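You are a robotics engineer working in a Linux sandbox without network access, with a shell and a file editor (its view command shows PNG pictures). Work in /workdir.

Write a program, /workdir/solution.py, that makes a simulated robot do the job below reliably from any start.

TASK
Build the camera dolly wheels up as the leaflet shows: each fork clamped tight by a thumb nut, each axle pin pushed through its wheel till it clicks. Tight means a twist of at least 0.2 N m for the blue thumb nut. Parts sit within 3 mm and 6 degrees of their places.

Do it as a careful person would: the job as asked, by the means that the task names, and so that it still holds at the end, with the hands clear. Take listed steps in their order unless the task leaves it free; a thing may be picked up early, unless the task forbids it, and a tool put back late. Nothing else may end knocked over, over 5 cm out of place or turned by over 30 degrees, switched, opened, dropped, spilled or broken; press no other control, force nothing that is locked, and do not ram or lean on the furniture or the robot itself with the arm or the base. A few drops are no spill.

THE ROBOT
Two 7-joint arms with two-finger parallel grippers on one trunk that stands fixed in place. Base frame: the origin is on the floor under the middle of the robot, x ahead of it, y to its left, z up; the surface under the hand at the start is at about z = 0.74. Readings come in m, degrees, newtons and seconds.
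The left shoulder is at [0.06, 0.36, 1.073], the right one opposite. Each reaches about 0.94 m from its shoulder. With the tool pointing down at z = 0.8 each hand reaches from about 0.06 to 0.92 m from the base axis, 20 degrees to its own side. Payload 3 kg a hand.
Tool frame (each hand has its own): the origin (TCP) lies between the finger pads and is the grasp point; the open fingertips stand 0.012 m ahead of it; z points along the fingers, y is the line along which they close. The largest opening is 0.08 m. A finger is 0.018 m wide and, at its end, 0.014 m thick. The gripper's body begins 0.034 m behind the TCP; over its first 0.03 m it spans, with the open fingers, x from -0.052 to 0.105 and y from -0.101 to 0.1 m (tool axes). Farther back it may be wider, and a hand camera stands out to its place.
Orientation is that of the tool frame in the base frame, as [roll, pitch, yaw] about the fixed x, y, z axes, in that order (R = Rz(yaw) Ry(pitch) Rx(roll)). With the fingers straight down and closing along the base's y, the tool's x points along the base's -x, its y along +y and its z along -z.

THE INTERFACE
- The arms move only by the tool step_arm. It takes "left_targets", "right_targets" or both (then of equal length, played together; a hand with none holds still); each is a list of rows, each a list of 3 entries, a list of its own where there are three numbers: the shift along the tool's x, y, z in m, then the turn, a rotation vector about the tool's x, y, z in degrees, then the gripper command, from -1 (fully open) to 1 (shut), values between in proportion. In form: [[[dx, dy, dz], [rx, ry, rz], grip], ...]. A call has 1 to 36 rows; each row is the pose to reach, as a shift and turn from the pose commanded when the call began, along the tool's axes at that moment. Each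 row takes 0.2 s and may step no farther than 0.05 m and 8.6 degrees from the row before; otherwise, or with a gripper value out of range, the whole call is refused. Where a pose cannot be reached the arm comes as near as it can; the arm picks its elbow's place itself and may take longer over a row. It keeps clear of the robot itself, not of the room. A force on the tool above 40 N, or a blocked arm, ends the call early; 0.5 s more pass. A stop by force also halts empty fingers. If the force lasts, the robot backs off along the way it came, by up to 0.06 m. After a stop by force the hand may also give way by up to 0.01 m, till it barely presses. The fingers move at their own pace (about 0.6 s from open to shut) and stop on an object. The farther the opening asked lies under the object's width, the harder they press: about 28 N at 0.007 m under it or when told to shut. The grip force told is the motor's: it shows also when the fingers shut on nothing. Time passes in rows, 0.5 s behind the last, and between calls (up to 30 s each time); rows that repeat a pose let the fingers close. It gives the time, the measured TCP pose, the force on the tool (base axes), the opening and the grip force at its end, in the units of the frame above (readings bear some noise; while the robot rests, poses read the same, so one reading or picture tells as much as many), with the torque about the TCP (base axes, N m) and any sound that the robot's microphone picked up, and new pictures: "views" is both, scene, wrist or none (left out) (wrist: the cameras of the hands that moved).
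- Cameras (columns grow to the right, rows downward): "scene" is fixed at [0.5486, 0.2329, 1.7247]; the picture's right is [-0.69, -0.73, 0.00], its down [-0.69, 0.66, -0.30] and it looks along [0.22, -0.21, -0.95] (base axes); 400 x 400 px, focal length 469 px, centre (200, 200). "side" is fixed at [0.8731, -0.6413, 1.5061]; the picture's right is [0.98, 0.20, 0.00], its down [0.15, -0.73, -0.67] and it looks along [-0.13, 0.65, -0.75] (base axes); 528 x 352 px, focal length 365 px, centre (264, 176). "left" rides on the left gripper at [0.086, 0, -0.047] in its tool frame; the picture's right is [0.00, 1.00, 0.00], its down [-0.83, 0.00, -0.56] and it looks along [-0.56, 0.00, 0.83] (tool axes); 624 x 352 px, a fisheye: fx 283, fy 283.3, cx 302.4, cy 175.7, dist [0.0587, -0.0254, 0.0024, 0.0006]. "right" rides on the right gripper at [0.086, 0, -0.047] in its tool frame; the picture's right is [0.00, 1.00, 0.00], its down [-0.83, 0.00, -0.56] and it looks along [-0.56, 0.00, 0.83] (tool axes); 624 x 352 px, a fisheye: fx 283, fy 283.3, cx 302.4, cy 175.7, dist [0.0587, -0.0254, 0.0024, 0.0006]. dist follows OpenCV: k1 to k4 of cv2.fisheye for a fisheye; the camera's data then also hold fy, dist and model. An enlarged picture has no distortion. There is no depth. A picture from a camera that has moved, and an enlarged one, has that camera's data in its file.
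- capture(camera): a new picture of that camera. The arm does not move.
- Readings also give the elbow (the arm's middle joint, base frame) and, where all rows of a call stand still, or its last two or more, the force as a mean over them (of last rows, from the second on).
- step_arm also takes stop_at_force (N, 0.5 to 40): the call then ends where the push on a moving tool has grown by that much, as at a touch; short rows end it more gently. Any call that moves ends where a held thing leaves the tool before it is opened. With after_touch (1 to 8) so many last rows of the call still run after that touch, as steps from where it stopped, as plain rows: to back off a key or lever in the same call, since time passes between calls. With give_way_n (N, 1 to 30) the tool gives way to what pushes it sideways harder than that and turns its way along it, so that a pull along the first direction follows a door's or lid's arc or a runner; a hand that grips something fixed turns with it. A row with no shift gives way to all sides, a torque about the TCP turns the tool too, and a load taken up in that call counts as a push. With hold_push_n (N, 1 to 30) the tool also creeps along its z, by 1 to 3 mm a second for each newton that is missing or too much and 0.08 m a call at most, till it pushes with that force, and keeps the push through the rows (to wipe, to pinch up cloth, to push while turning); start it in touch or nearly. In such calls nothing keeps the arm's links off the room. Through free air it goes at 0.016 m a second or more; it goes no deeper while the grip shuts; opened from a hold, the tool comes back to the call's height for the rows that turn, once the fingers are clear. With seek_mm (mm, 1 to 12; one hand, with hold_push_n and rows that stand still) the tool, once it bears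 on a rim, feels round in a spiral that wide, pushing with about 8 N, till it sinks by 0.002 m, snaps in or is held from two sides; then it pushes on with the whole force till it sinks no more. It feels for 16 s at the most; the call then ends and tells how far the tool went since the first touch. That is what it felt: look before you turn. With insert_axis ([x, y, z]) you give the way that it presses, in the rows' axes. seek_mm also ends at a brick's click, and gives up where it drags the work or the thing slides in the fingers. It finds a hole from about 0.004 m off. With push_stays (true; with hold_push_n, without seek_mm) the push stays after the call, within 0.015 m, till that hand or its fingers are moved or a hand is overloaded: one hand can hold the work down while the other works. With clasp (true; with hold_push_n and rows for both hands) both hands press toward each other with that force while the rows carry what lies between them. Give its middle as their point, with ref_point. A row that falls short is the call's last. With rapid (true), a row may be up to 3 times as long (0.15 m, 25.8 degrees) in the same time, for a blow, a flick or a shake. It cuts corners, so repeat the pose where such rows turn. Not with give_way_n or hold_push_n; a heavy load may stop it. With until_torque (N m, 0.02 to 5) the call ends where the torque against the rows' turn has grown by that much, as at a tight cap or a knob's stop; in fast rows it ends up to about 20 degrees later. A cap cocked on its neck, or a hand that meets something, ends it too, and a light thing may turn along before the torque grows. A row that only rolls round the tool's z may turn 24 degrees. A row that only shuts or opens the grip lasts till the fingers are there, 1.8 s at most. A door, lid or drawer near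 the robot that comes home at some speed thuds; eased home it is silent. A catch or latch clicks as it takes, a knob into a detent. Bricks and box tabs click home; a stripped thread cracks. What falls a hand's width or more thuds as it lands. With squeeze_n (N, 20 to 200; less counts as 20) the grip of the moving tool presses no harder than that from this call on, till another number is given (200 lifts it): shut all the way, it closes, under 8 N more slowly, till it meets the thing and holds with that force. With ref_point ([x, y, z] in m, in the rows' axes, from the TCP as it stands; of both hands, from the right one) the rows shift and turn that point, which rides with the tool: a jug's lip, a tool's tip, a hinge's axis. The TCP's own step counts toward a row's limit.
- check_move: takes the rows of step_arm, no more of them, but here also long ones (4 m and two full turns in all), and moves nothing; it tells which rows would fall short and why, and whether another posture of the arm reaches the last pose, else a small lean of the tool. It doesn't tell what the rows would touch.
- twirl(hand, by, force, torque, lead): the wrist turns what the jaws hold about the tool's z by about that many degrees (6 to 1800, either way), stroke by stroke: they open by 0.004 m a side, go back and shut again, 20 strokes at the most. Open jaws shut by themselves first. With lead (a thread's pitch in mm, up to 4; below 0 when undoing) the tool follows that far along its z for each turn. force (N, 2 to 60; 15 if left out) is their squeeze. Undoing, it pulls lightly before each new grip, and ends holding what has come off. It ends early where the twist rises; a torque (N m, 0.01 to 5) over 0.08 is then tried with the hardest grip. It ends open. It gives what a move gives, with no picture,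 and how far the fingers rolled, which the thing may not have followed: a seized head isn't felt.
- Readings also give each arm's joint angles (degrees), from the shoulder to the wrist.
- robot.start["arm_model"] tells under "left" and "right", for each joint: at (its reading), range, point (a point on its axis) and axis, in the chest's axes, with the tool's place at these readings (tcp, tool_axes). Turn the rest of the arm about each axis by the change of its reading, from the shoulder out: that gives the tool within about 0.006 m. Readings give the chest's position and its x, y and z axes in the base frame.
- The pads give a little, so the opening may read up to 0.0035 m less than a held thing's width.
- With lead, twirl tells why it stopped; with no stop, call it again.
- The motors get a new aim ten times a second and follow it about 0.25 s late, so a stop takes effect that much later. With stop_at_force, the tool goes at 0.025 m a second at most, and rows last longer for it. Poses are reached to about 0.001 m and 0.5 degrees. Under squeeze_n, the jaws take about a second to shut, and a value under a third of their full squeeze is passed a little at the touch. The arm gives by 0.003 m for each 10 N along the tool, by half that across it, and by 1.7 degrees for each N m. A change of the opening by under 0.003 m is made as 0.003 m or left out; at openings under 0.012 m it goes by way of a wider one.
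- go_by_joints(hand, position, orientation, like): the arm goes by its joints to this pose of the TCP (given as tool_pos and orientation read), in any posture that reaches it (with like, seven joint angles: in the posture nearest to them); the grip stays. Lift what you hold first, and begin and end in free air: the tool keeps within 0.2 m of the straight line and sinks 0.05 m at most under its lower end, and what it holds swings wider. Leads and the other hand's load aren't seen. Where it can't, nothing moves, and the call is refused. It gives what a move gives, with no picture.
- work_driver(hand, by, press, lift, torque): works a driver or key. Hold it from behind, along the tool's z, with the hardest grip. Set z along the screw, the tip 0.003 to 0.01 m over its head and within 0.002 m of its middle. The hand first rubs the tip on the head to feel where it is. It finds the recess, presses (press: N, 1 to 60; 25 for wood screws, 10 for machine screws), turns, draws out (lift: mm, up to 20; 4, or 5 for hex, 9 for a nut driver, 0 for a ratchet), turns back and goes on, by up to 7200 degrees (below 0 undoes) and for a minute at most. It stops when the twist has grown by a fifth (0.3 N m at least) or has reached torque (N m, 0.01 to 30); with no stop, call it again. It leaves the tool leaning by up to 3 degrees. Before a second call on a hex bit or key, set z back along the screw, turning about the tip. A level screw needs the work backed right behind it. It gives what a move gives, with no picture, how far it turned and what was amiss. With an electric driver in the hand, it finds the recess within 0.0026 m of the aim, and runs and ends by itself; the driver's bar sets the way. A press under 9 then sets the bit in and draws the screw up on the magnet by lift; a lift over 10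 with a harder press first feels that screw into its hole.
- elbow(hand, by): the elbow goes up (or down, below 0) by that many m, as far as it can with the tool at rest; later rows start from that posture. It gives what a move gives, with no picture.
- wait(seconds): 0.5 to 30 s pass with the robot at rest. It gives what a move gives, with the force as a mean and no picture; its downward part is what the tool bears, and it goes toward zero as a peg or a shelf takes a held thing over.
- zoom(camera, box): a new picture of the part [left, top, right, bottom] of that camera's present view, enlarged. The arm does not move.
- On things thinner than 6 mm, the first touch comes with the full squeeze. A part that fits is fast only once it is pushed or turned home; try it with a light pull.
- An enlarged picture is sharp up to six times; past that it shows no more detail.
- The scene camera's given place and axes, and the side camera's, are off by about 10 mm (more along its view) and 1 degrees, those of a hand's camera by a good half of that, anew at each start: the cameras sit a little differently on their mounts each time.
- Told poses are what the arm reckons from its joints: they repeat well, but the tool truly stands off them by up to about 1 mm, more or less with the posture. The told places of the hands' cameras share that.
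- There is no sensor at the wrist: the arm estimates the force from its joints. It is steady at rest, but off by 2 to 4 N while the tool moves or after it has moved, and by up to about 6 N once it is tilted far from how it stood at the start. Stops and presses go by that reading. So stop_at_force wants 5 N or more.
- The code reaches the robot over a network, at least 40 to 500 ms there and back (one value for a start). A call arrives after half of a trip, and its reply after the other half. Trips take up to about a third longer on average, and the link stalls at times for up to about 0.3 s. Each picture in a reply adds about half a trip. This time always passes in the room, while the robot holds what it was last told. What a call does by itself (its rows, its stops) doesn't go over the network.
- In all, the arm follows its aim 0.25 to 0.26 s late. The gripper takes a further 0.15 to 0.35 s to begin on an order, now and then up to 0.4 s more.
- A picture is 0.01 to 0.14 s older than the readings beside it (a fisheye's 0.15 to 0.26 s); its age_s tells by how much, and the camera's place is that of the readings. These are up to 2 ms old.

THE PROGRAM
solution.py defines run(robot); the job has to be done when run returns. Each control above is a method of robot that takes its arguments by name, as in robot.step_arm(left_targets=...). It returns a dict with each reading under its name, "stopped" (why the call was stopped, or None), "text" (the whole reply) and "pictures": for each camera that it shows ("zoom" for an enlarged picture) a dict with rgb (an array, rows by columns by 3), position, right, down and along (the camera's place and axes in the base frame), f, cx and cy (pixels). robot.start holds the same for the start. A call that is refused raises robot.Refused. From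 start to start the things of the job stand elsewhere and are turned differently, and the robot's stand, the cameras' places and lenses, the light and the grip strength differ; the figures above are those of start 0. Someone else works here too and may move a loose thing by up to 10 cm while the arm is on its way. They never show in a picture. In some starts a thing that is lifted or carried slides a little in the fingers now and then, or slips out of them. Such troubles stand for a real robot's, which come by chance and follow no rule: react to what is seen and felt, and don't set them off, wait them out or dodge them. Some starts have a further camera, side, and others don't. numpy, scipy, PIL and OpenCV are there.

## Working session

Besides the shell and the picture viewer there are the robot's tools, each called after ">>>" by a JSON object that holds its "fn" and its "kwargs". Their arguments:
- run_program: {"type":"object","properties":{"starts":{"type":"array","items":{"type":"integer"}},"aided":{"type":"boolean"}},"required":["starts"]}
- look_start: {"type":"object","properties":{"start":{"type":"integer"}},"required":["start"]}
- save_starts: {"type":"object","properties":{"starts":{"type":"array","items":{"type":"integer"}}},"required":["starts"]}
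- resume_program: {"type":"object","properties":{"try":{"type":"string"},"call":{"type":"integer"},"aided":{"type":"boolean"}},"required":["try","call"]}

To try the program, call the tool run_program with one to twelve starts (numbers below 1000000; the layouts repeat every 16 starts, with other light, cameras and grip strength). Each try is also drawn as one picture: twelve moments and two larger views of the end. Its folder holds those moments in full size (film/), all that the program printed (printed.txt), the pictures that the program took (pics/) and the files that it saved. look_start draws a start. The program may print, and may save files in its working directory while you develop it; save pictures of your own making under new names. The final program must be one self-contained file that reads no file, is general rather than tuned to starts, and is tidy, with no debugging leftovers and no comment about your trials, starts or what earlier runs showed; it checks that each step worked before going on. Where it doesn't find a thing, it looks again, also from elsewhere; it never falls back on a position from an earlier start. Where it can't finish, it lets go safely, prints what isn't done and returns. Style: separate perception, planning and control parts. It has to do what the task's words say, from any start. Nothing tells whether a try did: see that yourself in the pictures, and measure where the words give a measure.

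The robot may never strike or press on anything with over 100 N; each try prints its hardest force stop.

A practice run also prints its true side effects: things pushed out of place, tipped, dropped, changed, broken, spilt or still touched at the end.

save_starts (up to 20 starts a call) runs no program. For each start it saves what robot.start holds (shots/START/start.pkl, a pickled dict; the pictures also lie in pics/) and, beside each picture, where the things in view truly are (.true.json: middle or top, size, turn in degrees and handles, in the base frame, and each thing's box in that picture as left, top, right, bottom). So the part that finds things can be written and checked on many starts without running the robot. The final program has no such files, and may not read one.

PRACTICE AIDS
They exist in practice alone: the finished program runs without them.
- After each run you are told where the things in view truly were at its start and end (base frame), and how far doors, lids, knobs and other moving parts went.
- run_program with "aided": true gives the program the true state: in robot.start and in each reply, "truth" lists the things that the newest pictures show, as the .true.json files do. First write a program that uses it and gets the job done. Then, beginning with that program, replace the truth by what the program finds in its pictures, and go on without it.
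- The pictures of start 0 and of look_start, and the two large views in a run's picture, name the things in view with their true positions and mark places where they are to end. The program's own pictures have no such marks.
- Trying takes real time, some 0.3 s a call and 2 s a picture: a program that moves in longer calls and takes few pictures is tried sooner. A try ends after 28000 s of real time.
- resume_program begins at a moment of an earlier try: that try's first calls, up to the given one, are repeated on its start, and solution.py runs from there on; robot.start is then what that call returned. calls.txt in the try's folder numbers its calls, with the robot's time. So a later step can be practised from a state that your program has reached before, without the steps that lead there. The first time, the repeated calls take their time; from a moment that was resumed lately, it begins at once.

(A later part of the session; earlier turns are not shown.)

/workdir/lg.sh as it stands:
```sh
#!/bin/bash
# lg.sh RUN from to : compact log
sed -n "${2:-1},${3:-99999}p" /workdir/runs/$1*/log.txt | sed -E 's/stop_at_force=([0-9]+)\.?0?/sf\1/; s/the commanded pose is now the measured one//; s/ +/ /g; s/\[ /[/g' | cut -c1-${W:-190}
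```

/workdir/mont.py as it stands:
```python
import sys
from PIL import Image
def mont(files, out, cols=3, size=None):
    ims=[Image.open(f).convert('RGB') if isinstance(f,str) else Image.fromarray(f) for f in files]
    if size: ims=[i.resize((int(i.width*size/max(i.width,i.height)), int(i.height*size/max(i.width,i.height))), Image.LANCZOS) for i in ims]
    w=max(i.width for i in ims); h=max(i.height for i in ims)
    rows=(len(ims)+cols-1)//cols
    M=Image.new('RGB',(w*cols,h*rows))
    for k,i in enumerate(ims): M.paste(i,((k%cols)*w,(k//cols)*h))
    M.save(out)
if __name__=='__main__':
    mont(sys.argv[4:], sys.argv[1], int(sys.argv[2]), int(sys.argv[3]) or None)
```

```bash
cd /workdir; W=220 ./lg.sh 040_start73 150 300
```

```text
 179.3 #60 r 3 [774. -94.4 842.5] hd-163/0 F [0.2 -0.4 -0.2] Tz -0.03 w40.0/0 j7 -163.0 
 179.3 #61 relocate p24 fork 0.72 [-0.4 0.5 -0. 0.8 -0.1 -0.2] at [750.3 -65.2 748. ] -72.9 
 179.3 #61 ==== advance [0, 1, 0, 0] deck [792.4 -0.1] 107.3
 179.3 #61 == mount left fork [624.5 17.6 740. ] near left
 179.3 #61 == seize left fork [624.5 17.6 740. ] 
 184.2 #62 r 20 [584.7 -323.7 946.7] hd49/0 F [0.9 1. 1. ] Tz -0.08 w40.0/0 j7 -42.9 
 186.2 #63 r 7 [520.8 -400.2 962.4] hd-0/0 F [0.6 1. 0.1] Tz -0.11 w40.0/0 j7 -5.5 
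 189.2 #64 l 12 [624.9 72. 832. ] hd-1/0 F [-0.9 -1. -0.6] Tz 0.04 w43.0/0 j7 28.5 
 189.2 #65 relocate p25 fork 0.07 [3.4 2.8 0. -0. -0. -14.1] at [621.8 21. 740. ] 75.4 
 189.2 #65 relocate p25 fork 0.07 [4.1 2.2 -0.7 -1.1 -1.4 -13.4] at [622.3 21.7 739.3] 76.1 
 189.2 #65 !! seize a fork is no longer where it was
 189.2 #65 == free_hand
 189.2 #65 == find_deck
 192.9 #66 l 10 [766.1 76.3 974.8] hd-65/5 F [0.4 -0.1 0.1] Tz 0.12 w80.0/0 j7 -37.4 
 192.9 #67 detect p26 deck 5.6s 0.71[790.8 0.3 748.2]/106/t0 0.19[666.6 -176. 748. ]/11/t0
 192.9 #67 relocate p26 marks 0.75 [0.7 1.4 0.3 0. 0. -1. ] at [790.8 0.1 740.3] 106.2 
 192.9 #67 relocate p26 marks 0.77 [-0.1 0. 0.4 0. 0.1 -0.1] at [790.9 0.2 740.4] 106.1 
 192.9 #67 relocate p26 marks 0.17 [-0. 0.1 0. 0. -0. 0.2] at [666.6 -176.1 740. ] -168.0 
 192.9 #67 ==== advance [0, 1, 0, 0] deck [790.9 0.2] 106.1
 192.9 #67 == search fork 
 202.5 #68 l 13 [566. 100.2 907.4] hd30/0 F [-0.6 0.2 0.2] Tz -0.08 w80.0/0 j7 57.5 
 202.5 #69 detect_stray p27 fork 52.6s 0.31[758.4 220.2 755. ]/179/t0 0.25[852.4 125.6 755. ]/-160/t0 0.42[686.9 54.9 756.2]/104/t43 0.36[693.8 81.9 781.8]/-120/t93 0.33[687. 117.8 771. ]/15/t174 0.24[694.7 187.5 785.7]/
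 236.1 #70 l 20 [703.7 68.3 912.1] hd-128/8 F [-2.6 0.7 0.1] Tz 0.06 w80.0/0 j7 -87.5 
 237.1 #71 l 2 [710.7 67.7 911.6] hd-135/8 F [-1.7 0.4 0.7] Tz -0.08 w80.0/0 j7 -94.4 
 237.1 #72 detect_stray p28 fork 63.3s 0.27[665.9 -137.6 755. ]/-91/t0 0.25[556.3 50.9 764.7]/-94/t42 0.24[747.1 104. 784.9]/130/t92 0.22[717.2 -17.5 773. ]/83/t23 0.20[714.1 -54.3 765.5]/-93/t18 0.20[679.8 -14.4 775.9]/
 271.2 #73 l 17 [557.2 110.6 895.1] hd-25/12 F [-1.2 0.1 0.5] Tz 0.01 w80.0/0 j7 6.5 
 271.2 #74 detect_stray p29 fork 45.6s 0.32[953.6 -143.1 755. ]/63/t0 0.29[952.9 -192.8 755. ]/-80/t0 0.44[689.2 -10.9 769.4]/-69/t44 0.29[650.4 48.4 791.3]/16/t38 0.22[656.3 86.2 785.7]/-40/t36 0.21[599. 154.8 784.8]/76
 303.3 #75 l 7 [667.8 -2.8 912.6] hd-0/10 F [-0.8 -0.4 0.6] Tz -0.11 w80.0/0 j7 30.1 
 303.3 #76 detect_stray p30 fork 35.8s 0.29[704.5 -114.6 755. ]/-91/t0 0.21[694.3 -83.5 770.1]/-85/t27 0.20[757.1 19.4 767.9]/89/t44 0.19[651.3 -94.3 775. ]/93/t23 0.17[708.7 8.5 792.4]/-14/t91 0.15[704.1 70. 781. ]/23/t
 335.2 #77 l 10 [602. 269.9 910.8] hd-65/5 F [-1. -0.1 0. ] Tz 0.14 w80.0/0 j7 -48.1 
 335.2 #78 detect_stray p31 fork 32.0s 0.00[696. 46.6 755. ]/109/t0 0.32[572.4 257. 795. ]/171/t90 0.20[565.1 218.4 773.1]/89/t90 -0.04[689.2 194.3 786.9]/115/t37
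 368.0 #79 l 14 [605.7 122.4 907.8] hd30/0 F [-1.5 -1. 1. ] Tz 0.04 w80.0/0 j7 54.8 
 368.0 #80 detect_stray p32 fork 25.4s 0.25[754.7 221.2 755. ]/0/t0 0.21[845.5 257.5 755. ]/-82/t0 0.33[686.9 193. 798.5]/7/t39 0.33[721. 207.8 775.7]/169/t25 0.31[740.4 97.4 774.4]/15/t176 0.26[667.7 79.3 768.1]/105/t52
 397.6 #81 l 20 [670. 17.9 912.3] hd-128/8 F [-1.3 -0.2 0.1] Tz -0.04 w80.0/0 j7 -81.1 
 398.6 #82 l 2 [673.1 13.1 913.3] hd-135/8 F [-0.7 -0.6 -0.5] Tz -0.02 w80.0/0 j7 -87.3 
 398.6 #83 detect_stray p33 fork 28.3s 0.31[668.5 -181.4 755. ]/86/t0 0.30[675.1 -97.5 781.9]/-95/t37 0.26[675.6 -27.2 772.3]/-90/t169 0.21[568.3 62.8 793.7]/89/t88 0.18[613.1 -102.6 767.9]/0/t14 0.10[563.1 -62.3 771.3]/
 430.6 #84 l 17 [583.5 320.6 894.4] hd-25/12 F [-1.2 -0.5 0.5] Tz -0.11 w80.0/0 j7 -27.8 
 430.6 #85 detect_stray p34 fork 31.1s 0.00[588.9 166.4 754.9]/95/t0 0.39[675.2 295.9 789.3]/-7/t40 0.32[580.9 206.2 770.3]/-70/t34 0.28[682.1 249.9 786.3]/-10/t37 0.24[727.6 294.8 777.5]/-9/t36 0.17[641. 343.6 772. ]/-8
 463.3 #86 l 10 [783.7 120.8 906.7] hd30/0 F [-0.6 0.4 1. ] Tz 0.11 w80.0/0 j7 48.6 
 463.3 #87 detect_stray p35 fork 28.0s 0.28[819. 224.9 755. ]/179/t0 0.27[848.8 263.9 755. ]/-90/t0 0.46[931.6 114.1 762.5]/97/t45 0.32[899.8 118.7 793.7]/19/t38 0.28[931.5 74.1 771.4]/-5/t31 0.27[831.1 228.9 781. ]/-96/
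 493.5 #88 l 10 [812. 154.6 895.2] hd-25/12 F [-2. -0.4 -1.4] Tz 0.07 w80.0/0 j7 -5.9 
 493.5 #89 detect_stray p36 fork 24.8s 0.29[848.5 206.3 755. ]/90/t0 0.19[955.1 -86.7 755. ]/42/t0 0.51[903.1 142. 793.1]/-9/t37 0.40[898. 90.6 796.4]/14/t38 0.40[914.7 50.7 782.6]/-26/t37 0.28[931.1 123. 767.1]/95/t44 0
 493.5 #89 -> search True
 493.5 #89 ==== advance [0, 1, 0, 0] deck [790.9 0.2] 106.1
 493.5 #89 == mount right fork [587. -72.5 740. ] near left
 493.5 #89 == seize right fork [587. -72.5 740. ] 
 521.8 #90 l 14 [519.6 399.2 959.6] hd0/0 F [-1.2 -0.3 0.6] Tz 0.04 w80.0/0 j7 -5.5 
 524.6 #91 r 10 [588.8 -126.8 831.6] hd3/0 F [-1.1 -0.2 1.1] Tz 0.03 w43.0/0 j7 31.5 
 524.6 #92 relocate p37 fork 0.78 [4.3 2. -0. 0. -0. 1.4] at [589.1 -76.6 740. ] -86.0 
 526.5 #93 r 2 [592.7 -131.2 798.2] hd4/0 F [0.6 0.5 -0.2] Tz 0.12 w43.0/0 j7 31.8 
 528.8 #94 r 9 sf8 [593. -132.3 770.5] hd4/0 F [-0.3 0.4 1.5] Tz 0.03 w43.0/0 j7 32.7 
 530.2 #95 r 2 [593. -131.8 769.9] hd4/0 F [-0.2 0.1 0.9] Tz -0.14 w30.0/23 j7 32.5 
 531.6 #96 r 4 [592.9 -131.5 802.1] hd4/0 F [-1. 0. -1.9] Tz -0.31 w30.0/24 j7 31.1 
 531.6 #96 == place_fork right near left
 531.6 #96 == bring right near left
 536.2 #97 r 20 [652.8 23.1 840.1] hd148/0 F [-1.8 -0.2 -0.1] Tz -0.05 w30.0/23 j7 -94.1 
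 538.7 #98 r 9 [671.6 74.6 799.2] hd-164/0 F [0.4 0.9 -0.4] Tz 0.01 w30.0/23 j7 -140.5 
 538.7 #99 held_pose p38 fork 0.77 [0.3 -0. -0.2 0.2 -0.1 -0.3] at [686.7 22. 769.1] 105.8 
 538.7 #99 relocate p38 marks 0.75 [0.7 -2.1 0. 0. -0. 1.7] at [792.7 1.4 740. ] 107.8 
 540.4 #100 r 3 [703.9 82.8 798.8] hd-162/0 F [-0.7 1. -0.1] Tz -0.07 w30.0/23 j7 -147.8 
 541.4 #101 r 2 [703. 83.1 793.8] hd-162/0 F [-0.8 -0.4 -1. ] Tz -0.13 w30.0/23 j7 -147.7 
 543.3 #102 r 6 sf8 [703.5 82.5 778.2] hd-162/0 F [-1. 1.1 0.8] Tz -0.06 w30.0/24 j7 -148.1 TOUCH6 
 544.7 #103 r 2 [703.5 82.4 778.2] hd-162/0 F [-1.2 0.6 0.9] Tz -0.05 w40.0/0 j7 -148.1 
 546.1 #104 r 4 [703.5 82.6 818. ] hd-162/0 F [-0.6 0.2 -0.2] Tz -0.12 w40.0/0 j7 -147.8 
 546.1 #104 == finish_fork right near left
 547.3 #105 r 3 [724.2 68.6 842.6] hd-162/0 F [0.2 -0.1 0.6] Tz -0.05 w40.0/0 j7 -151.3 
 547.3 #106 relocate p39 fork 0.79 [-1. 0. 0.3 0.2 0.2 -0.2] at [720.6 29.7 748.3] 107.5 
 547.3 #106 ==== advance [1, 1, 0, 0] deck [792.7 1.4] 107.8
 547.3 #106 == make_way fork
 547.3 #106 == draw_deck right near right [-132. -36. 0.]
 553.6 #107 r 13 [750.3 -64.4 827.7] hd107/0 F [-0.9 0.6 1.7] Tz -0.02 w24.0/0 j7 -69.0 
 553.6 #108 relocate p40 fork 0.75 [0.8 -0.9 0. 0. 0. -0.5] at [750.2 -65.5 748. ] -72.8 
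 554.9 #109 r 2 [749.7 -66.1 793. ] hd107/0 F [0.2 -0.4 -0.2] Tz -0.04 w24.0/0 j7 -68.6 
 557.1 #110 r 8 sf8 [750.1 -65.6 766.5] hd108/0 F [-1.9 0.6 1.1] Tz 0.0 w24.0/0 j7 -68.9 
 558.5 #111 r 2 [749.9 -65.5 766.1] hd107/0 F [-2.4 1. 2.7] Tz 0.03 w7.5/24 j7 -68.9 
 562.1 #112 r 15 [617.2 -101.8 765.8] hd107/1 F [4.5 2.6 1.2] Tz -0.27 w7.3/23 j7 -56.7 
 563.5 #113 r 2 [616.3 -101.8 765.9] hd107/0 F [0.7 1.9 0.7] Tz -0.17 w20.3/0 j7 -57.1 
 564.9 #114 r 4 [616. -102. 806.6] hd107/0 F [-0.5 0.7 -0.3] Tz -0.13 w20.3/0 j7 -58.9 
 564.9 #114 == find_deck
 569.3 #115 r 19 [599.4 -9.3 955.4] hd-30/0 F [-0.5 0.3 -0.9] Tz -0.15 w79.5/0 j7 70.0 
 569.3 #116 detect p41 deck 7.1s 0.62[679.1 -53. 748.1]/88/t0 0.18[674. -152.8 748. ]/88/t0
 569.3 #116 relocate p41 marks 0.56 [-3.5 -2. 0.2 -0. 0. -3.5] at [678.5 -53. 740.2] 88.5 
 569.3 #116 relocate p41 marks 0.60 [-0. 0.2 0.3 -0. 0. 0.1] at [678.9 -53.1 740.3] 88.2 
 569.3 #116 relocate p41 marks 0.13 [-12. -12.8 0. -0. -0. 11.9] at [686.5 -165.2 740. ] 100.3 
 569.3 #116 ==== advance [1, 1, 0, 0] deck [678.9 -53.1] 88.2
 569.3 #116 == mount left fork [596.2 139. 740. ] far left
 569.3 #116 == seize left fork [596.2 139. 740. ] 
 581.3 #117 r 13 [521.2 -400.7 959.4] hd-0/0 F [-0.7 1.1 -0.1] Tz -0.11 w79.5/0 j7 -5.8 
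 583.7 #118 l 9 [590.5 193.1 831.2] hd5/0 F [0.7 0.7 0.1] Tz -0.12 w43.0/0 j7 27.9 
 583.7 #119 relocate p42 fork 0.85 [-1.8 2.3 -0.1 -0. -0. -0.1] at [594.1 137. 739.9] 95.2 
 585.6 #120 l 2 [589.6 192.6 798.5] hd5/0 F [0.1 -0.6 0. ] Tz -0.08 w43.0/0 j7 29.1 
 588.0 #121 l 9 sf8 [589.5 191.3 769.6] hd5/0 F [-0.9 -0.4 -0.4] Tz 0.01 w43.0/0 j7 29.8 
 589.4 #122 l 2 [589.5 191.3 769.6] hd5/0 F [-1. -0.5 -0.3] Tz 0.02 w30.2/23 j7 29.9 
 590.7 #123 l 4 [589.2 191.2 802. ] hd5/0 F [-1.1 -0.3 -0.6] Tz -0.05 w30.2/23 j7 29.1 
 590.7 #123 == place_fork left far left
 590.7 #123 == bring left far left
 594.4 #124 l 15 [776.6 49.2 799.4] hd-1/0 F [-1.8 -0.5 -0.6] Tz -0.07 w30.0/23 j7 25.5 
 594.4 #125 held_pose p43 fork 0.89 [-0. 0.1 -0.1 -0.4 -0.3 0.1] at [774.8 -5.8 769.6] 88.7 
 594.4 #125 relocate p43 marks 0.80 [3.2 4. -0.1 0. 0. -1.4] at [675. -49.7 739.9] 86.8 
 596.4 #126 l 3 [741.9 53. 798. ] hd-3/1 F [-1.2 -1.1 -0.5] Tz 0.1 w30.0/23 j7 25.1 
 597.4 #127 l 2 [741.5 50.6 792.9] hd-3/0 F [-1.8 -0.3 -0.2] Tz 0.0 w30.0/23 j7 25.4 
 599.2 #128 l 6 sf8 [742.3 51.3 777.9] hd-4/1 F [-1.7 -1.5 1.6] Tz 0.05 w30.0/23 j7 25.0 TOUCH6 
 600.4 #129 l 2 [742.3 51.4 777.9] hd-4/1 F [-2. -0.3 1.4] Tz 0.06 w40.0/0 j7 25.0 
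 601.8 #130 l 4 [742.7 51.2 817.7] hd-4/1 F [-0.6 -0.8 1. ] Tz 0.08 w40.0/0 j7 24.9 
 601.8 #130 == finish_fork left far left
 603.1 #131 l 3 [724.7 33.2 843.1] hd-3/0 F [-0.8 -0.3 0.2] Tz -0.1 w40.0/0 j7 27.6 
 603.1 #132 relocate p44 fork 0.87 [-0.5 -0.3 0.2 -0.5 -0.3 -1.3] at [738. -3.7 748.2] 85.4 
 603.1 #132 ==== advance [1, 1, 1, 0] deck [675. -49.7] 86.8
 603.1 #132 == make_way fork
 603.1 #132 == shift fork 
 603.1 #132 == seize left fork [872. 145.5 798.2] 
 605.7 #133 l 7 [857.3 150.9 848.5] hd-6/25 F [-3. 0.5 0.4] Tz -0.18 w51.0/0 j7 15.9 
 605.7 #134 relocate p45 fork 0.29 [-8.7 -1. -6.2 -11.1 -1.4 8.7] at [861.3 145.6 798.7] 2.0 
 605.7 #134 !! seize a fork is no longer where it was
 605.7 #134 == free_hand
 605.7 #134 == find_deck
 610.9 #135 l 20 [728. -8.6 978.8] hd-135/8 F [0.9 0.4 -0.2] Tz -0.06 w80.0/0 j7 -90.9 
 611.6 #136 l 1 [728.1 -8.9 978.1] hd-135/8 F [0.4 -0.1 -0.3] Tz -0.18 w80.0/0 j7 -90.8 
 611.6 #137 detect p46 deck 4.6s 0.67[677.1 -50.9 748.2]/86/t0 0.18[665.9 -274.4 748. ]/55/t0
 611.6 #137 relocate p46 marks 0.67 [-1.2 -2.2 0.2 0. 0.1 0.2] at [677.2 -51. 740.2] 86.9 
 611.6 #137 relocate p46 marks 0.67 [-0.1 -0.1 0.3 0. 0.1 -0. ] at [677.2 -51. 740.3] 87.0 
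 611.6 #137 relocate p46 marks 0.13 [-0.1 0.2 -0. -0. -0. -0.1] at [665.7 -274.4 740. ] 55.7 
 611.6 #137 ==== advance [1, 1, 1, 0] deck [677.2 -51. ] 87.0
 611.6 #137 == search fork 
 621.4 #138 l 17 [751. 157.6 895. ] hd-25/12 F [-2.6 0.3 -0.9] Tz -0.07 w80.0/0 j7 -1.2 
 621.4 #139 detect_stray p47 fork 21.1s 0.29[958.8 143. 755. ]/90/t0 0.28[786.9 224.4 755.1]/-1/t0 0.55[902.5 56. 781.4]/156/t35 0.50[888.7 150.1 791.7]/-6/t34 0.38[923.2 106.9 768.1]/-63/t31 0.23[923.4 27.4 769.2]/-75/t
 644.3 #140 l 4 [812.2 95.1 894.4] hd-25/12 F [-0.7 0. 0. ] Tz -0.08 w80.0/0 j7 0.7 
 644.3 #141 detect_stray p48 fork 20.9s 0.31[959.9 -175.7 755. ]/-89/t0 0.22[957.1 119.1 755. ]/88/t0 0.52[907.9 46.9 789.6]/-19/t38 0.39[900.1 125. 796. ]/5/t38 0.32[932.1 95.5 769.9]/-97/t42 0.27[937.9 40.2 767.1]/80/t
 644.3 #141 -> search True
 644.3 #141 ==== advance [1, 1, 1, 0] deck [677.2 -51. ] 87.0
 644.3 #141 == make_way fork
 644.3 #141 == shift fork 
 644.3 #141 !! shift no fork can be grasped
 644.3 #141 == free_hand
 644.3 #141 == find_deck
 667.6 #142 l 8 [650.9 25.4 974.5] hd-65/5 F [-0.7 -1.2 0.6] Tz -0.01 w80.0/0 j7 -24.8 
 667.6 #143 detect p49 deck 11.1s 0.66[676.9 -52.7 748.1]/86/t0 0.17[621.9 -280.3 748. ]/77/t0
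 667.6 #143 relocate p49 marks 0.67 [-1.6 0.1 0.3 -0. 0. -0.1] at [676.9 -52.5 740.3] 86.9 
 667.6 #143 relocate p49 marks 0.67 [0.2 0.1 0.4 -0. 0. -0. ] at [676.9 -52.5 740.4] 86.9 
 667.6 #143 relocate p49 marks 0.14 [-29.1 16.2 -0. 0. 0. 15.2] at [599.7 -305.1 740. ] 92.5 
 667.6 #143 ==== advance [1, 1, 1, 0] deck [676.9 -52.5] 86.9
 667.6 #143 == make_way fork
 667.6 #143 == shift fork 
 667.6 #143 !! shift no fork can be grasped
 667.6 #143 == free_hand
 667.6 #143 == find_deck
 683.4 #144 l 14 [587.1 -95.3 966.2] hd30/0 F [-2.2 0.6 0.1] Tz -0.06 w80.0/0 j7 75.4 
 683.4 #145 detect p50 deck 10.8s 0.51[678.5 -53. 748. ]/87/t0 0.18[670.5 -181.2 748. ]/87/t0
 683.4 #145 relocate p50 marks 0.59 [-0.4 -1.9 0.5 0. -0.1 -0. ] at [678.8 -53. 740.5] 86.9 
 683.4 #145 relocate p50 marks 0.58 [-0. -0.3 0.4 0. -0.1 -0.2] at [678.8 -53.1 740.4] 86.9 
 683.4 #145 relocate p50 marks 0.11 [-0.1 -6. 0. -0. 0. 3.2] at [676.5 -181.5 740. ] 90.6 
```

```bash
cd /workdir; W=220 ./lg.sh 040_start65 245 300; echo ......; W=220 ./lg.sh 040_start65 560 590;  grep -n "detect p[0-9]* nut" runs/040_start65/log.txt | head -20 | cut -c1-200
```

```text
 375.2 #132 held_pose p41 fork 0.83 [-0.1 -0.1 0.4 -0.9 0.1 0.2] at [778.1 20.4 770.4] 111.0 
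 375.2 #132 relocate p41 marks 0.65 [0.3 -2.1 -0.1 0. 0. -0.6] at [709.2 -58.7 739.9] 110.2 
 377.9 #133 l 3 [730. 60.8 798.7] hd20/1 F [1.2 1.1 -1.1] Tz 0.03 w29.9/45 j7 37.9 
 379.1 #134 l 2 [730.1 60.9 793.9] hd20/1 F [0.3 -0.3 -0.5] Tz -0.09 w29.9/45 j7 37.4 
 381.4 #135 l 7 sf8 [730. 60.8 778.6] hd20/1 F [-0.2 0.5 -0.6] Tz 0.07 w29.9/44 j7 37.5 TOUCH7 
 383.0 #136 l 2 [730. 60.8 778.6] hd20/1 F [0. 0.7 -0.6] Tz 0.06 w40.0/0 j7 37.4 
 384.6 #137 l 4 [730.4 60.7 818.8] hd20/1 F [0.9 0.2 -2.4] Tz -0.08 w40.0/0 j7 37.7 
 384.6 #137 == finish_fork left far left
 386.1 #138 l 3 [722. 36.5 842.8] hd20/0 F [0.1 0.7 -0.7] Tz 0.04 w40.0/0 j7 40.9 
 386.1 #139 relocate p42 fork 0.89 [-0.1 0.1 0.5 -0.6 -0.2 -0.3] at [748.2 8.8 748.5] 109.9 
 386.1 #139 ==== advance [1, 1, 1, 1] deck [709.2 -58.7] 110.2
 386.1 #139 == mount left nut [595. 209.7 740. ] near left
 386.1 #139 == seize left nut [595. 209.7 740. ] 
 390.2 #140 l 9 [595.2 210.5 817.4] hd-15/0 F [0.4 -0.1 -1. ] Tz -0.04 w36.8/0 j7 -3.9 
 390.2 #141 relocate p43 nut 0.18 [13.7 -12.2 0. 0. 0. -3. ] at [608.7 197.5 740. ] -3.0 col0
 390.2 #141 relocate p43 nut 0.18 [10.9 -13.5 0.6 0.6 3.5 -15. ] at [605.9 196.2 740.6] -15.0 col0
 390.2 #141 !! seize a nut is no longer where it was
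 390.2 #141 == free_hand
 393.3 #142 l 3 [595.4 210.8 847.9] hd-15/0 F [0.5 0.9 -2.2] Tz -0.04 w36.8/0 j7 -3.2 
 393.3 #142 == find_deck
 395.7 #143 l 8 [669.9 11. 968.3] hd-65/5 F [0.2 0.6 -0.5] Tz 0.13 w80.0/0 j7 -31.8 
 395.7 #144 detect p44 deck 10.8s 0.51[709.5 -58.7 748. ]/109/t0 0.21[776.5 -262.5 748. ]/91/t0
 395.7 #144 relocate p44 marks 0.65 [-0. 0. 0.3 -0. 0. -0.1] at [709.2 -58.7 740.3] 110.1 
 395.7 #144 relocate p44 marks 0.65 [0.1 0.3 0.3 -0. 0. 0.4] at [709.2 -58.7 740.3] 110.0 
 395.7 #144 relocate p44 marks 0.21 [7. 1.2 -0. 0. -0. 15.4] at [775.1 -255.6 740. ] 107.0 
 395.7 #144 ==== advance [1, 1, 1, 1] deck [709.2 -58.7] 110.0
 395.7 #144 == search nut 
 411.1 #145 l 14 [585.3 140.5 900.5] hd30/0 F [0.9 0.4 0.1] Tz 0.01 w80.0/0 j7 48.1 
 411.1 #146 detect_stray p45 nut 5.6s 0.85[654.1 222.2 750. ]/0/t0 0.83[653.3 221.5 751.1]/-24/t1
 411.1 #146 -> search True
 411.1 #146 ==== advance [1, 1, 1, 1] deck [709.2 -58.7] 110.0
 411.1 #146 == mount left nut [654.1 222.2 740. ] near left
 411.1 #146 == seize left nut [654.1 222.2 740. ] 
 420.5 #147 l 10 [654.1 222.5 818. ] hd-33/0 F [0.2 0.9 -0.4] Tz -0.04 w37.7/0 j7 -21.4 
 420.5 #148 relocate p46 nut 0.85 [-0.8 0.2 0. -0. -0. 0.1] at [653.3 222.4 740. ] 0.1 col1
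 422.5 #149 l 2 [653.4 222.7 784.3] hd-38/0 F [-1. 1.2 -1.6] Tz 0.1 w37.7/0 j7 -25.8 
 425.2 #150 l 9 sf8 [653.3 222. 755.5] hd-38/0 F [0.7 0.2 0.3] Tz 0.07 w37.7/0 j7 -25.2 
 426.8 #151 l 2 [653.2 221.9 755.4] hd-38/0 F [0.8 0.2 0.2] Tz 0.09 w24.9/45 j7 -25.2 
 428.5 #152 l 4 [652.8 222.3 787.6] hd-38/0 F [1.2 0.3 -2.2] Tz -0.01 w24.9/45 j7 -25.0 
 428.5 #152 == place_nut left near left
 428.5 #152 == bring left near left
 432.5 #153 l 16 [647.2 -28.2 792.5] hd20/0 F [0.1 -0.1 -0.5] Tz 0.03 w24.9/44 j7 47.8 
 432.5 #154 held_pose p47 nut 0.84 [-0. 0.1 -0.2 0.2 -0.5 -0. ] at [647.1 -28.2 777. ] 19.8 col1
 432.5 #154 relocate p47 fork 0.85 [-0.8 0.4 0.3 -0. -0. 1.1] at [635.6 -33.2 748.3] 111.1 
 434.6 #155 l 2 [636.5 -33. 786.2] hd21/0 F [0.3 0.1 -1.2] Tz -0.16 w24.9/45 j7 49.3 
 435.8 #156 l 2 [635.7 -32.6 779.5] hd21/0 F [0.7 1.1 -0.2] Tz -0.01 w24.9/45 j7 49.3 
 437.2 #157 l 3 sf8 [635.6 -33.2 776. ] hd21/0 F [0.9 0.4 -0.3] Tz 0.01 w24.9/45 j7 49.3 TOUCH3 
 442.1 #158 l 20 [635.3 -33.2 774.9] hd-121/1 F [-0.8 1.9 1.8] Tz 0.08 w24.9/45 j7 -74.9 
 445.8 #159 l 14 [634.8 -32.9 774.4] hd141/0 F [-2.5 2.5 3.4] Tz -0.02 w24.9/44 j7 -163.2 
 447.6 #160 l 2 [634.8 -32.9 774.3] hd141/0 F [0.2 0.7 -0.3] Tz -0.02 w34.8/0 j7 -163.3 
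 449.3 #161 l 4 [635.1 -33. 813.7] hd141/0 F [0. -0.2 -0.9] Tz 0.04 w34.8/0 j7 -164.1 
 449.3 #161 == finish_nut left near left
 452.1 #162 l 10 [636.9 5.3 842.8] hd-159/0 F [-0.5 0. -1.3] Tz 0.08 w34.8/0 j7 -111.9 
 452.1 #163 relocate p48 fork 0.84 [0.6 0.4 -0.1 -0. 0. -0. ] at [635. -32.8 747.9] 111.1 
 452.1 #163 along_its_way p48 nut 0.87 [0.2 0.1 5.9 -0.2 0.1 -0. ]
 452.1 #163 == grab_nut left near left
......
 890.8 #363 r 2 [656. -122.7 773.5] hd-174/0 F [1.1 0.2 -0.6] Tz -0.16 w24.6/45 j7 -150.4 
 892.0 #364 r 9 rapid=True until_torque=0.2 [656.2 -122.6 773.4] hd-176/0 F [-0.4 -1.2 -1. ] Tz -0.03 w24.4/45 j7 -148.0 stopped in row 2 (right hand): the torque grew by the amount asked; 
 893.4 #365 r 2 [656.1 -122.6 773.4] hd-176/0 F [-0.4 -2.2 -0.4] Tz 0.04 w33.3/0 j7 -148.1 
 894.6 #366 r 1 rapid=True [655.6 -122.6 773.5] hd-150/0 F [0.5 -2.7 -1.2] Tz -0.06 w33.3/0 j7 -170.8 
 894.6 #366 == turn_nut right
 896.1 #367 r 2 [655.6 -122.6 773.4] hd-150/0 F [1.7 -2.7 -1. ] Tz -0.11 w24.6/45 j7 -170.6 
 897.2 #368 r 10 rapid=True until_torque=0.2 [655.4 -122.6 773.3] hd-154/0 F [-0.8 -0.9 2.1] Tz -0.12 w24.9/45 j7 -167.2 stopped in row 2 (right hand): the torque grew by the amount asked; 
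 898.8 #369 r 2 [655.4 -122.6 773.3] hd-153/0 F [0.2 -2.1 2.3] Tz -0.01 w32.8/0 j7 -167.2 
 899.9 #370 r 1 rapid=True [655.2 -122.1 773.9] hd-127/0 F [-1. -1.7 0.2] Tz 0.06 w32.8/0 j7 -190.2 
 901.5 #371 r 4 [655.7 -123.1 813.4] hd-127/0 F [0.1 -2.8 -0.9] Tz 0.04 w32.8/0 j7 -191.1 
 903.8 #372 r 7 [680.5 -151.2 843.6] hd-163/0 F [0.4 -2.1 -0.6] Tz -0.06 w32.8/0 j7 -164.1 
 903.8 #373 relocate p57 fork 0.83 [-0.9 -0.6 -0. 0. 0. -1.5] at [655.1 -122.1 748. ] -74.3 
 903.8 #373 along_its_way p57 nut 0.78 [0.2 0.1 -1. -0. 0. -0. ]
 903.8 #373 ==== advance [2, 2, 2, 1] deck [699.4 -57.8] 105.7
 903.8 #373 == make_way nut
 903.8 #373 == shift nut 
 903.8 #373 !! shift no nut can be grasped
 903.8 #373 == free_hand
 903.8 #373 == find_deck
 907.5 #374 r 10 [750.7 -100.2 971.2] hd135/8 F [-1. -3.1 -0.7] Tz 0.03 w80.0/0 j7 -103.6 
 907.5 #375 detect p58 deck 4.4s 0.46[702.1 -59.2 748.1]/103/t0
 907.5 #375 relocate p58 marks 0.45 [-2.8 -1.6 -0. -0. -0. -2.3] at [701.7 -60. 740. ] 103.3 
 907.5 #375 relocate p58 marks 0.57 [-0. 0.1 -0.1 0. 0. 0.2] at [702. -59.3 739.9] 104.0 
 907.5 #375 ==== advance [2, 2, 2, 1] deck [702. -59.3] 104.0
 907.5 #375 == make_way nut
 907.5 #375 == shift nut 
 907.5 #375 !! shift no nut can be grasped
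 907.5 #375 == free_hand
 907.5 #375 == find_deck
 918.0 #376 r 17 [576.2 -124.7 935.1] hd25/12 F [1.6 -3.4 1.1] Tz 0.17 w80.0/0 j7 -0.1 
 918.0 #377 detect p59 deck 6.4s 0.38[703.4 -59.2 747.9]/103/t0 0.15[837.7 -28.8 748. ]/103/t0
90:  91.9 #31 detect p1 nut 0.9s 0.76[595.  209.7 750. ]/0/t0 0.67[662.3 280.7 750. ]/0/t0
91:  91.9 #31 detect p2 nut 0.9s 
92:  91.9 #31 detect p8 nut 0.7s 0.60[ 701.5 -387.2  750. ]/0/t0 0.36[ 729.7 -283.3  750. ]/0/t0
93:  91.9 #31 detect p9 nut 0.8s 
```

```bash
cd /workdir; W=260 ./lg.sh 040_start65 84 150 | grep -v " mount \["; ls runs/040_start65/ov | head -40
```

```text
 91.9 #31 relocate p9 marks 0.61 [-0.1 0.1 -0.1 -0. 0. 0.1] at [764.6 -16. 739.9] 93.6 
 91.9 #31 relocate p9 marks 0.27 [0.4 -0.4 -0.1 -0. 0. 0.4] at [884.3 -8.4 739.9] 93.6 
 91.9 #31 detect p1 fork 31.0s 0.81[622.8 128.1 755. ]/78/t0 0.37[842.3 296.2 755. ]/-173/t0 0.29[735.4 264.8 755. ]/-175/t0 0.23[843.5 235. 755. ]/96/t0 0.06[633.4 181. 755. ]/-101/t0
 91.9 #31 detect p2 fork 32.1s 0.82[593.7 -104.9 755. ]/-88/t0 0.80[597.4 13.8 755. ]/92/t0 0.68[623.3 128.1 755. ]/78/t0 0.27[708.5 148.5 755. ]/90/t0 0.23[659.5 136.4 755. ]/170/t0
 91.9 #31 detect p8 fork 33.2s 0.61[626.7 -216.6 755. ]/-78/t0 0.38[908.2 -314. 755. ]/-88/t0 0.28[933. -281.3 755. ]/-178/t0 0.26[838.5 -286.4 755. ]/0/t0
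 91.9 #31 detect p9 fork 39.1s 0.77[593. -106. 755.]/-88/t0 0.73[596. 12.9 755. ]/92/t0 0.61[628.1 -215.4 755. ]/-77/t0 0.24[955.2 -159. 755. ]/-103/t0 0.07[594.4 -160. 755. ]/91/t0
 91.9 #31 detect p1 nut 0.9s 0.76[595. 209.7 750. ]/0/t0 0.67[662.3 280.7 750. ]/0/t0
 91.9 #31 detect p2 nut 0.9s 
 91.9 #31 detect p8 nut 0.7s 0.60[701.5 -387.2 750. ]/0/t0 0.36[729.7 -283.3 750. ]/0/t0
 91.9 #31 detect p9 nut 0.8s 
 91.9 #31 detect p1 wheel 4.5s 0.85[833.6 288.4 771. ]/95/t0 0.64[839. 237.6 771. ]/90/t0
 91.9 #31 detect p2 wheel 3.9s 
 91.9 #31 detect p8 wheel 5.2s 0.89[906.2 -291.5 771. ]/92/t0 0.80[908.2 -340.4 771. ]/92/t0 0.28[949.7 -342.4 771. ]/86/t0
 91.9 #31 detect p9 wheel 3.8s 0.17[950.7 -179.5 771. ]/102/t0
 91.9 #31 detect p1 pin 4.5s 0.71[727.8 255.6 755.5]/97/t0 0.59[773.2 260.5 755.5]/94/t0
 91.9 #31 detect p2 pin 0.0s 
 91.9 #31 detect p8 pin 4.4s 
 91.9 #31 detect p9 pin 3.2s 0.16[960.9 -179.2 755.5]/-38/t0
 91.9 #31 == build
 91.9 #31 ==== advance [0, 0, 0, 0] deck [764.6 -16. ] 93.6
 91.9 #31 == search nut 
 125.0 #32 r 9 [740.6 -33.1 906. ] hd65/5 F [1.2 -3.6 -1.9] Tz 0.11 w80.0/0 j7 -34.6 
 125.0 #33 detect_stray p15 nut 1.6s 
 128.4 #34 r 8 [763.4 -37.6 888.4] hd25/12 F [-0.5 -2.8 -0.6] Tz 0.01 w80.0/0 j7 0.4 
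 128.4 #35 detect_stray p16 nut 20.2s 0.59[949.2 -83.1 782.4]/-24/t26
 135.5 #36 r 4 [812.6 -120.4 887.9] hd25/12 F [1.2 -1.5 -2.1] Tz 0.12 w80.0/0 j7 -7.5 
 135.5 #37 detect_stray p17 nut 13.7s 0.58[930.7 -148. 788.5]/-11/t149 0.46[957.8 -146.8 778.7]/-36/t28 0.33[964.5 -87.3 778.6]/-24/t151
 135.5 #37 -> search True
 135.5 #37 ==== advance [0, 0, 0, 0] deck [764.6 -16. ] 93.6
 135.5 #37 == search pin 
 141.2 #38 r 6 [682.7 -36.5 888.1] hd25/12 F [0.6 -2.3 -1.3] Tz 0.15 w80.0/0 j7 3.7 
 141.2 #39 detect_stray p18 pin 1.0s 
 143.6 #40 r 4 [763.3 -37.5 887.4] hd25/12 F [1. -2.1 -0.8] Tz 0.0 w80.0/0 j7 -0.2 
 143.6 #41 detect_stray p19 pin 0.7s 
 146.7 #42 r 8 [640.1 -33.5 906. ] hd65/5 F [2.8 -0.5 -1.3] Tz 0.01 w80.0/0 j7 -29.7 
 146.7 #43 detect_stray p20 pin 1.1s 
 151.1 #44 r 14 [786.9 -121.3 901.1] hd-30/0 F [-0.4 -1.7 -0.1] Tz 0.16 w80.0/0 j7 45.1 
 151.1 #45 detect_stray p21 pin 14.6s 0.62[842.9 -321.4 755.5]/-88/t0 0.59[844.9 -325.3 752.6]/-88/t1 0.31[833.4 -306.4 769.7]/-82/t13
 161.0 #46 r 20 [861.2 -324.8 907.5] hd127/8 F [0.3 -3.5 -1.6] Tz 0.05 w80.0/0 j7 -116.5 
 162.9 #47 r 2 [864.7 -335.5 907.5] hd135/8 F [0.9 -1.3 -1.4] Tz -0.02 w80.0/0 j7 -124.7 
 162.9 #48 detect_stray p22 pin 11.8s 0.76[841.7 -321.8 755.5]/-88/t0 0.73[800. -323.2 755.5]/-86/t0 0.72[842.3 -322.3 757. ]/-87/t0 0.69[799.9 -323.2 755.3]/-87/t0 0.35[812.1 -345. 779.4]/-26/t52
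 162.9 #48 -> search True
 162.9 #48 ==== advance [0, 0, 0, 0] deck [764.6 -16. ] 93.6
 162.9 #48 == search pin 
 173.9 #49 r 17 [682.4 -38.2 887.4] hd25/12 F [1.6 -2.7 -0.7] Tz 0.01 w80.0/0 j7 2.6 
 173.9 #50 detect_stray p23 pin 0.2s 
 176.3 #51 r 4 [763.3 -36.1 888.1] hd25/12 F [2.5 -2.3 -1.1] Tz 0.06 w80.0/0 j7 -0.7 
 176.3 #52 detect_stray p24 pin 0.1s 
 179.5 #53 r 8 [640.3 -34.4 905.4] hd65/5 F [2.1 -2.3 0. ] Tz -0.06 w80.0/0 j7 -30.3 
 179.5 #54 detect_stray p25 pin 0.4s 
 184.1 #55 r 14 [787. -120.7 900. ] hd-30/0 F [-1.1 -3. -1.1] Tz -0.07 w80.0/0 j7 44.3 
 184.1 #56 detect_stray p26 pin 4.2s 0.24[964.7 -182.2 755.5]/-38/t0
 192.0 #57 r 13 [519.5 -399.2 960.8] hd-0/0 F [0.5 -3.2 0. ] Tz -0.17 w80.0/0 j7 -2.9 
 195.2 #58 l 11 [757.4 169. 887.5] hd-25/12 F [0.3 0. -0.5] Tz -0.05 w80.0/0 j7 -9.8 
 195.2 #59 detect_stray p27 pin 3.4s 
 202.1 #60 l 11 [576.9 -112.5 885.9] hd-25/12 F [1.4 -0.2 -0.4] Tz 0.0 w80.0/0 j7 25.3 
 202.1 #61 detect_stray p28 pin 7.4s 0.76[802. -324.6 755.5]/-88/t0 0.73[813.4 -334.4 749.6]/-91/t1 0.59[767.3 -293.2 772.9]/-175/t26 0.47[789.7 -324.7 761.1]/155/t22
 202.1 #61 -> search True
 202.1 #61 ==== advance [0, 0, 0, 0] deck [764.6 -16. ] 93.6
 202.1 #61 == mount left fork [598.4 -14.2 740. ] near left
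 202.1 #61 == seize left fork [598.4 -14.2 740. ] 
 211.5 #62 l 6 [595.9 41.7 832.3] hd2/0 F [0.7 0. -1.5] Tz 0.04 w42.9/0 j7 32.3 
 211.5 #63 relocate p29 fork 0.85 [0.2 -0.1 0. -0. -0. 0.1] at [598.5 -13.9 740. ] 92.3 
 213.5 #64 l 2 [596.8 40.9 798.7] hd2/0 F [0.4 0.2 -0.2] Tz -0.05 w42.9/0 j7 32.3 
 216.1 #65 l 9 sf8 [596.5 40.8 769.6] hd2/0 F [0. 1. 0.8] Tz 0.09 w42.9/0 j7 33.0 
 218.4 #66 l 2 [596.5 40.7 769.7] hd2/0 F [0. 0.8 0.8] Tz 0.06 w29.9/45 j7 32.9 
 220.0 #67 l 4 [596.5 40.9 801.4] hd2/0 F [-0.2 -0.4 -2.5] Tz -0.08 w29.9/45 j7 33.0 
001.jpg
001.png
002.jpg
002.png
003.jpg
003.png
004.jpg
004.png
005.jpg
005.png
006.jpg
006.png
007.jpg
007.png
008.jpg
008.png
009.jpg
009.png
010.jpg
010.png
011.jpg
011.png
012.jpg
012.png
013.jpg
013.png
014.jpg
014.png
015.jpg
015.png
016.jpg
016.png
017.jpg
017.png
018.jpg
018.png
019.jpg
019.png
020.jpg
020.png
```

```bash
cd /workdir; python3 mont.py m1.png 3 560 runs/040_start65/ov/008.jpg runs/040_start65/ov/016.jpg runs/040_start65/ov/017.jpg runs/040_start73/ov/036.jpg runs/040_start73/ov/047.jpg runs/040_start73/ov/048.jpg
```

```text
(no output)
```

View /workdir/m1.png

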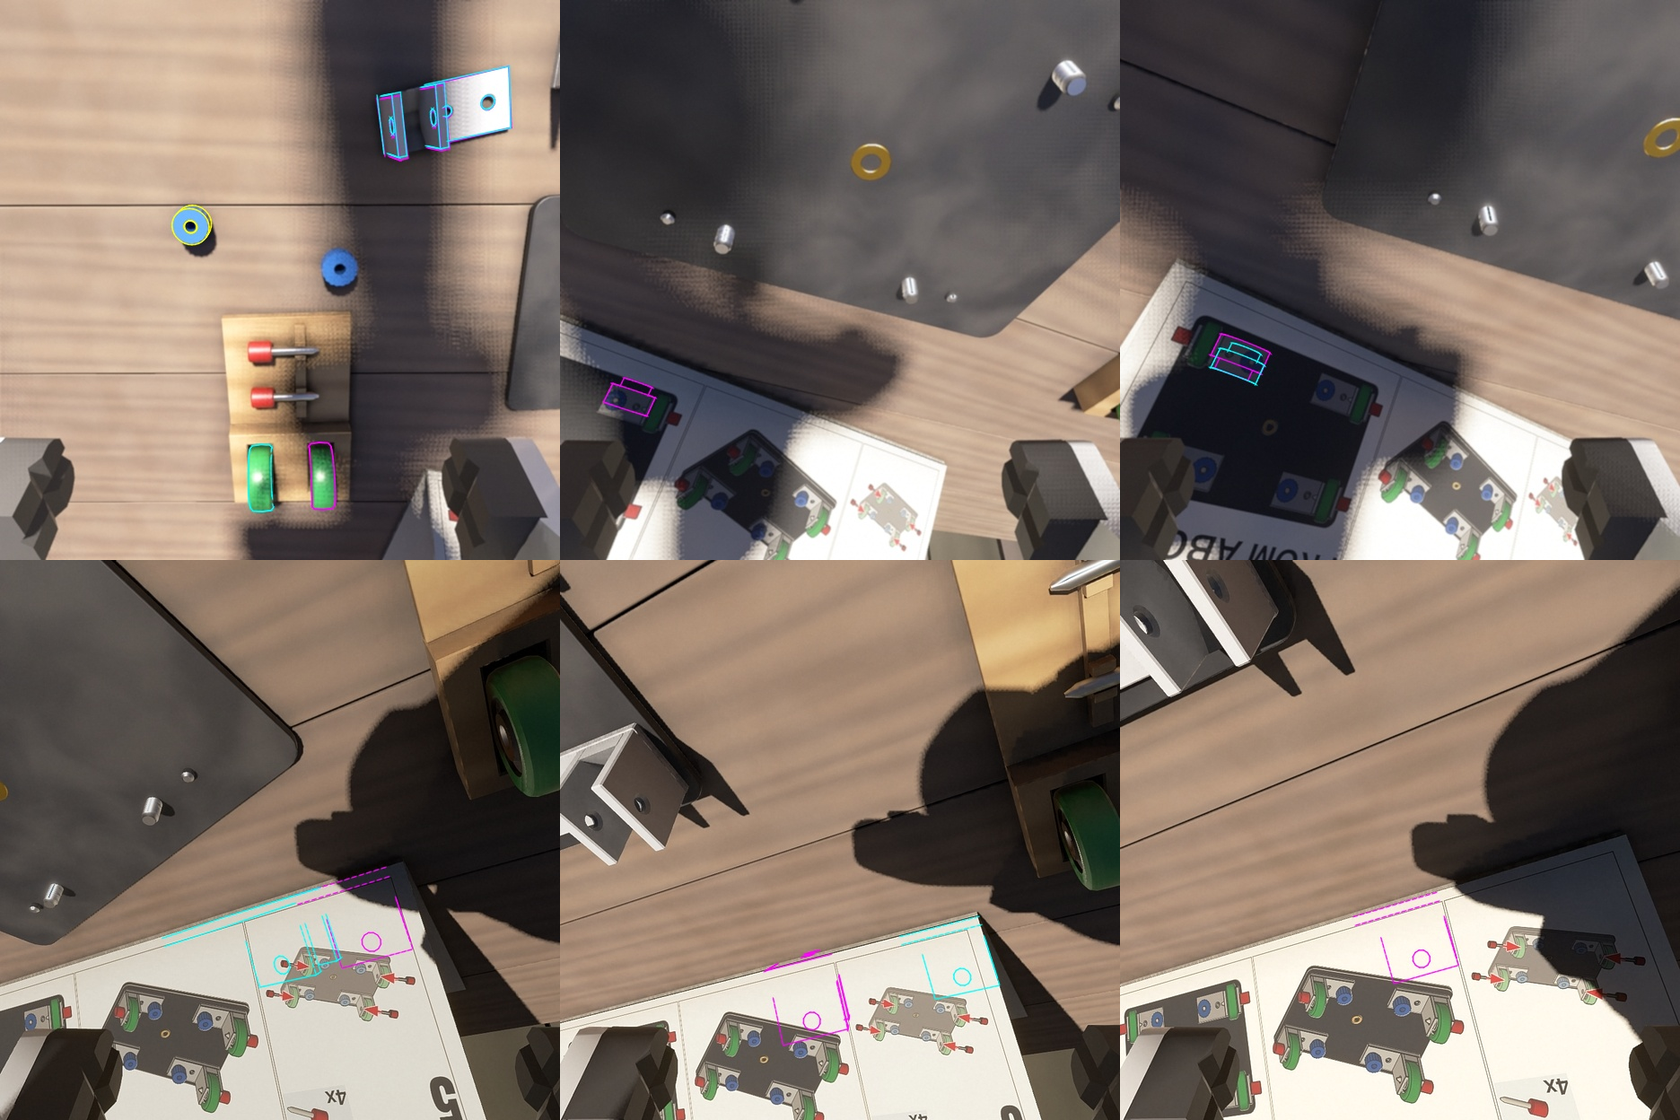

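```bash
cd /workdir; for s in 63 64 66 67 68 69 70 71 72 74; do echo "=== $s"; grep -n "!!\|== search\|-> search\|== shift" runs/040_start$s/log.txt | cut -c1-120; done
```

```text
=== 63
=== 64
635: 874.1 #426 !! seize a wheel is no longer where it was
643: 878.0 #428 == search wheel 
649: 899.7 #433 -> search True
=== 66
800:1199.7 #555 !! mount a wheel slipped from the fingers
809:1204.5 #558 == search wheel 
814:1225.1 #562 -> search True
853:1279.6 #588 !! mount a wheel slipped from the fingers
863:1284.6 #591 == search wheel 
868:1308.1 #595 -> search True
901:1351.9 #616 !! mount a wheel slipped from the fingers
911:1359.3 #620 == search wheel 
916:1380.9 #624 -> search True
1057:1576.5 #718 == shift pin 
1077:1616.4 #734 == search pin 
1082:1630.3 #738 -> search True
1091:1645.5 #743 !! seize the fingers missed a pin
1110:1677.0 #753 !! seize the fingers missed a pin
1127:1707.7 #761 !! seize the fingers missed a pin
=== 67
972:1299.1 #671 == shift pin 
991:1333.4 #686 == search pin 
996:1344.7 #690 -> search True
=== 68
104:  96.1 #31 == search pin 
121: 179.1 #47 -> search True
856:1384.2 #582 == shift pin 
873:1419.3 #595 == search pin 
876:1422.5 #597 -> search True
=== 69
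104:  99.7 #31 == search pin 
110: 144.7 #36 -> search True
233: 347.4 #118 !! bring a nut slipped from the fingers
242: 350.6 #120 == search nut 
245: 367.0 #122 -> search True
881:1448.9 #591 == shift pin 
900:1490.3 #606 == search pin 
905:1502.0 #610 -> search True
918:1523.2 #618 !! mount a pin slipped from the fingers
927:1528.3 #621 == search pin 
932:1551.0 #625 -> search True
=== 70
892:1168.3 #604 == shift pin 
908:1196.6 #616 == search pin 
914:1212.3 #621 -> search True
=== 71
=== 72
130: 142.2 #45 == search pin 
157: 248.2 #71 -> search True
188: 292.7 #90 !! seize a fork is no longer where it was
198: 298.7 #93 == search fork 
204: 351.2 #98 -> search True
427: 747.4 #260 !! bring the nut does not sit in the fingers
442: 763.6 #267 == search nut 
448: 796.1 #272 -> search True
941:1605.0 #636 !! seize a pin cannot be grasped as it lies
1027:1732.9 #690 == shift pin 
1044:1768.1 #703 == search pin 
1049:1784.1 #707 -> search True
1052:1784.1 #707 == shift pin 
1066:1812.6 #717 == search pin 
1072:1826.8 #722 -> search True
1112:1885.2 #747 == shift pin 
1120:1903.9 #753 !! seize the fingers missed a pin
1131:1909.1 #756 == shift pin 
1136:1926.6 #759 !! seize a pin is no longer where it was
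1144:1931.5 #761 == search pin 
1150:1953.0 #766 -> search True
=== 74
104:  91.9 #31 == search nut 
107: 124.8 #33 -> search True
```

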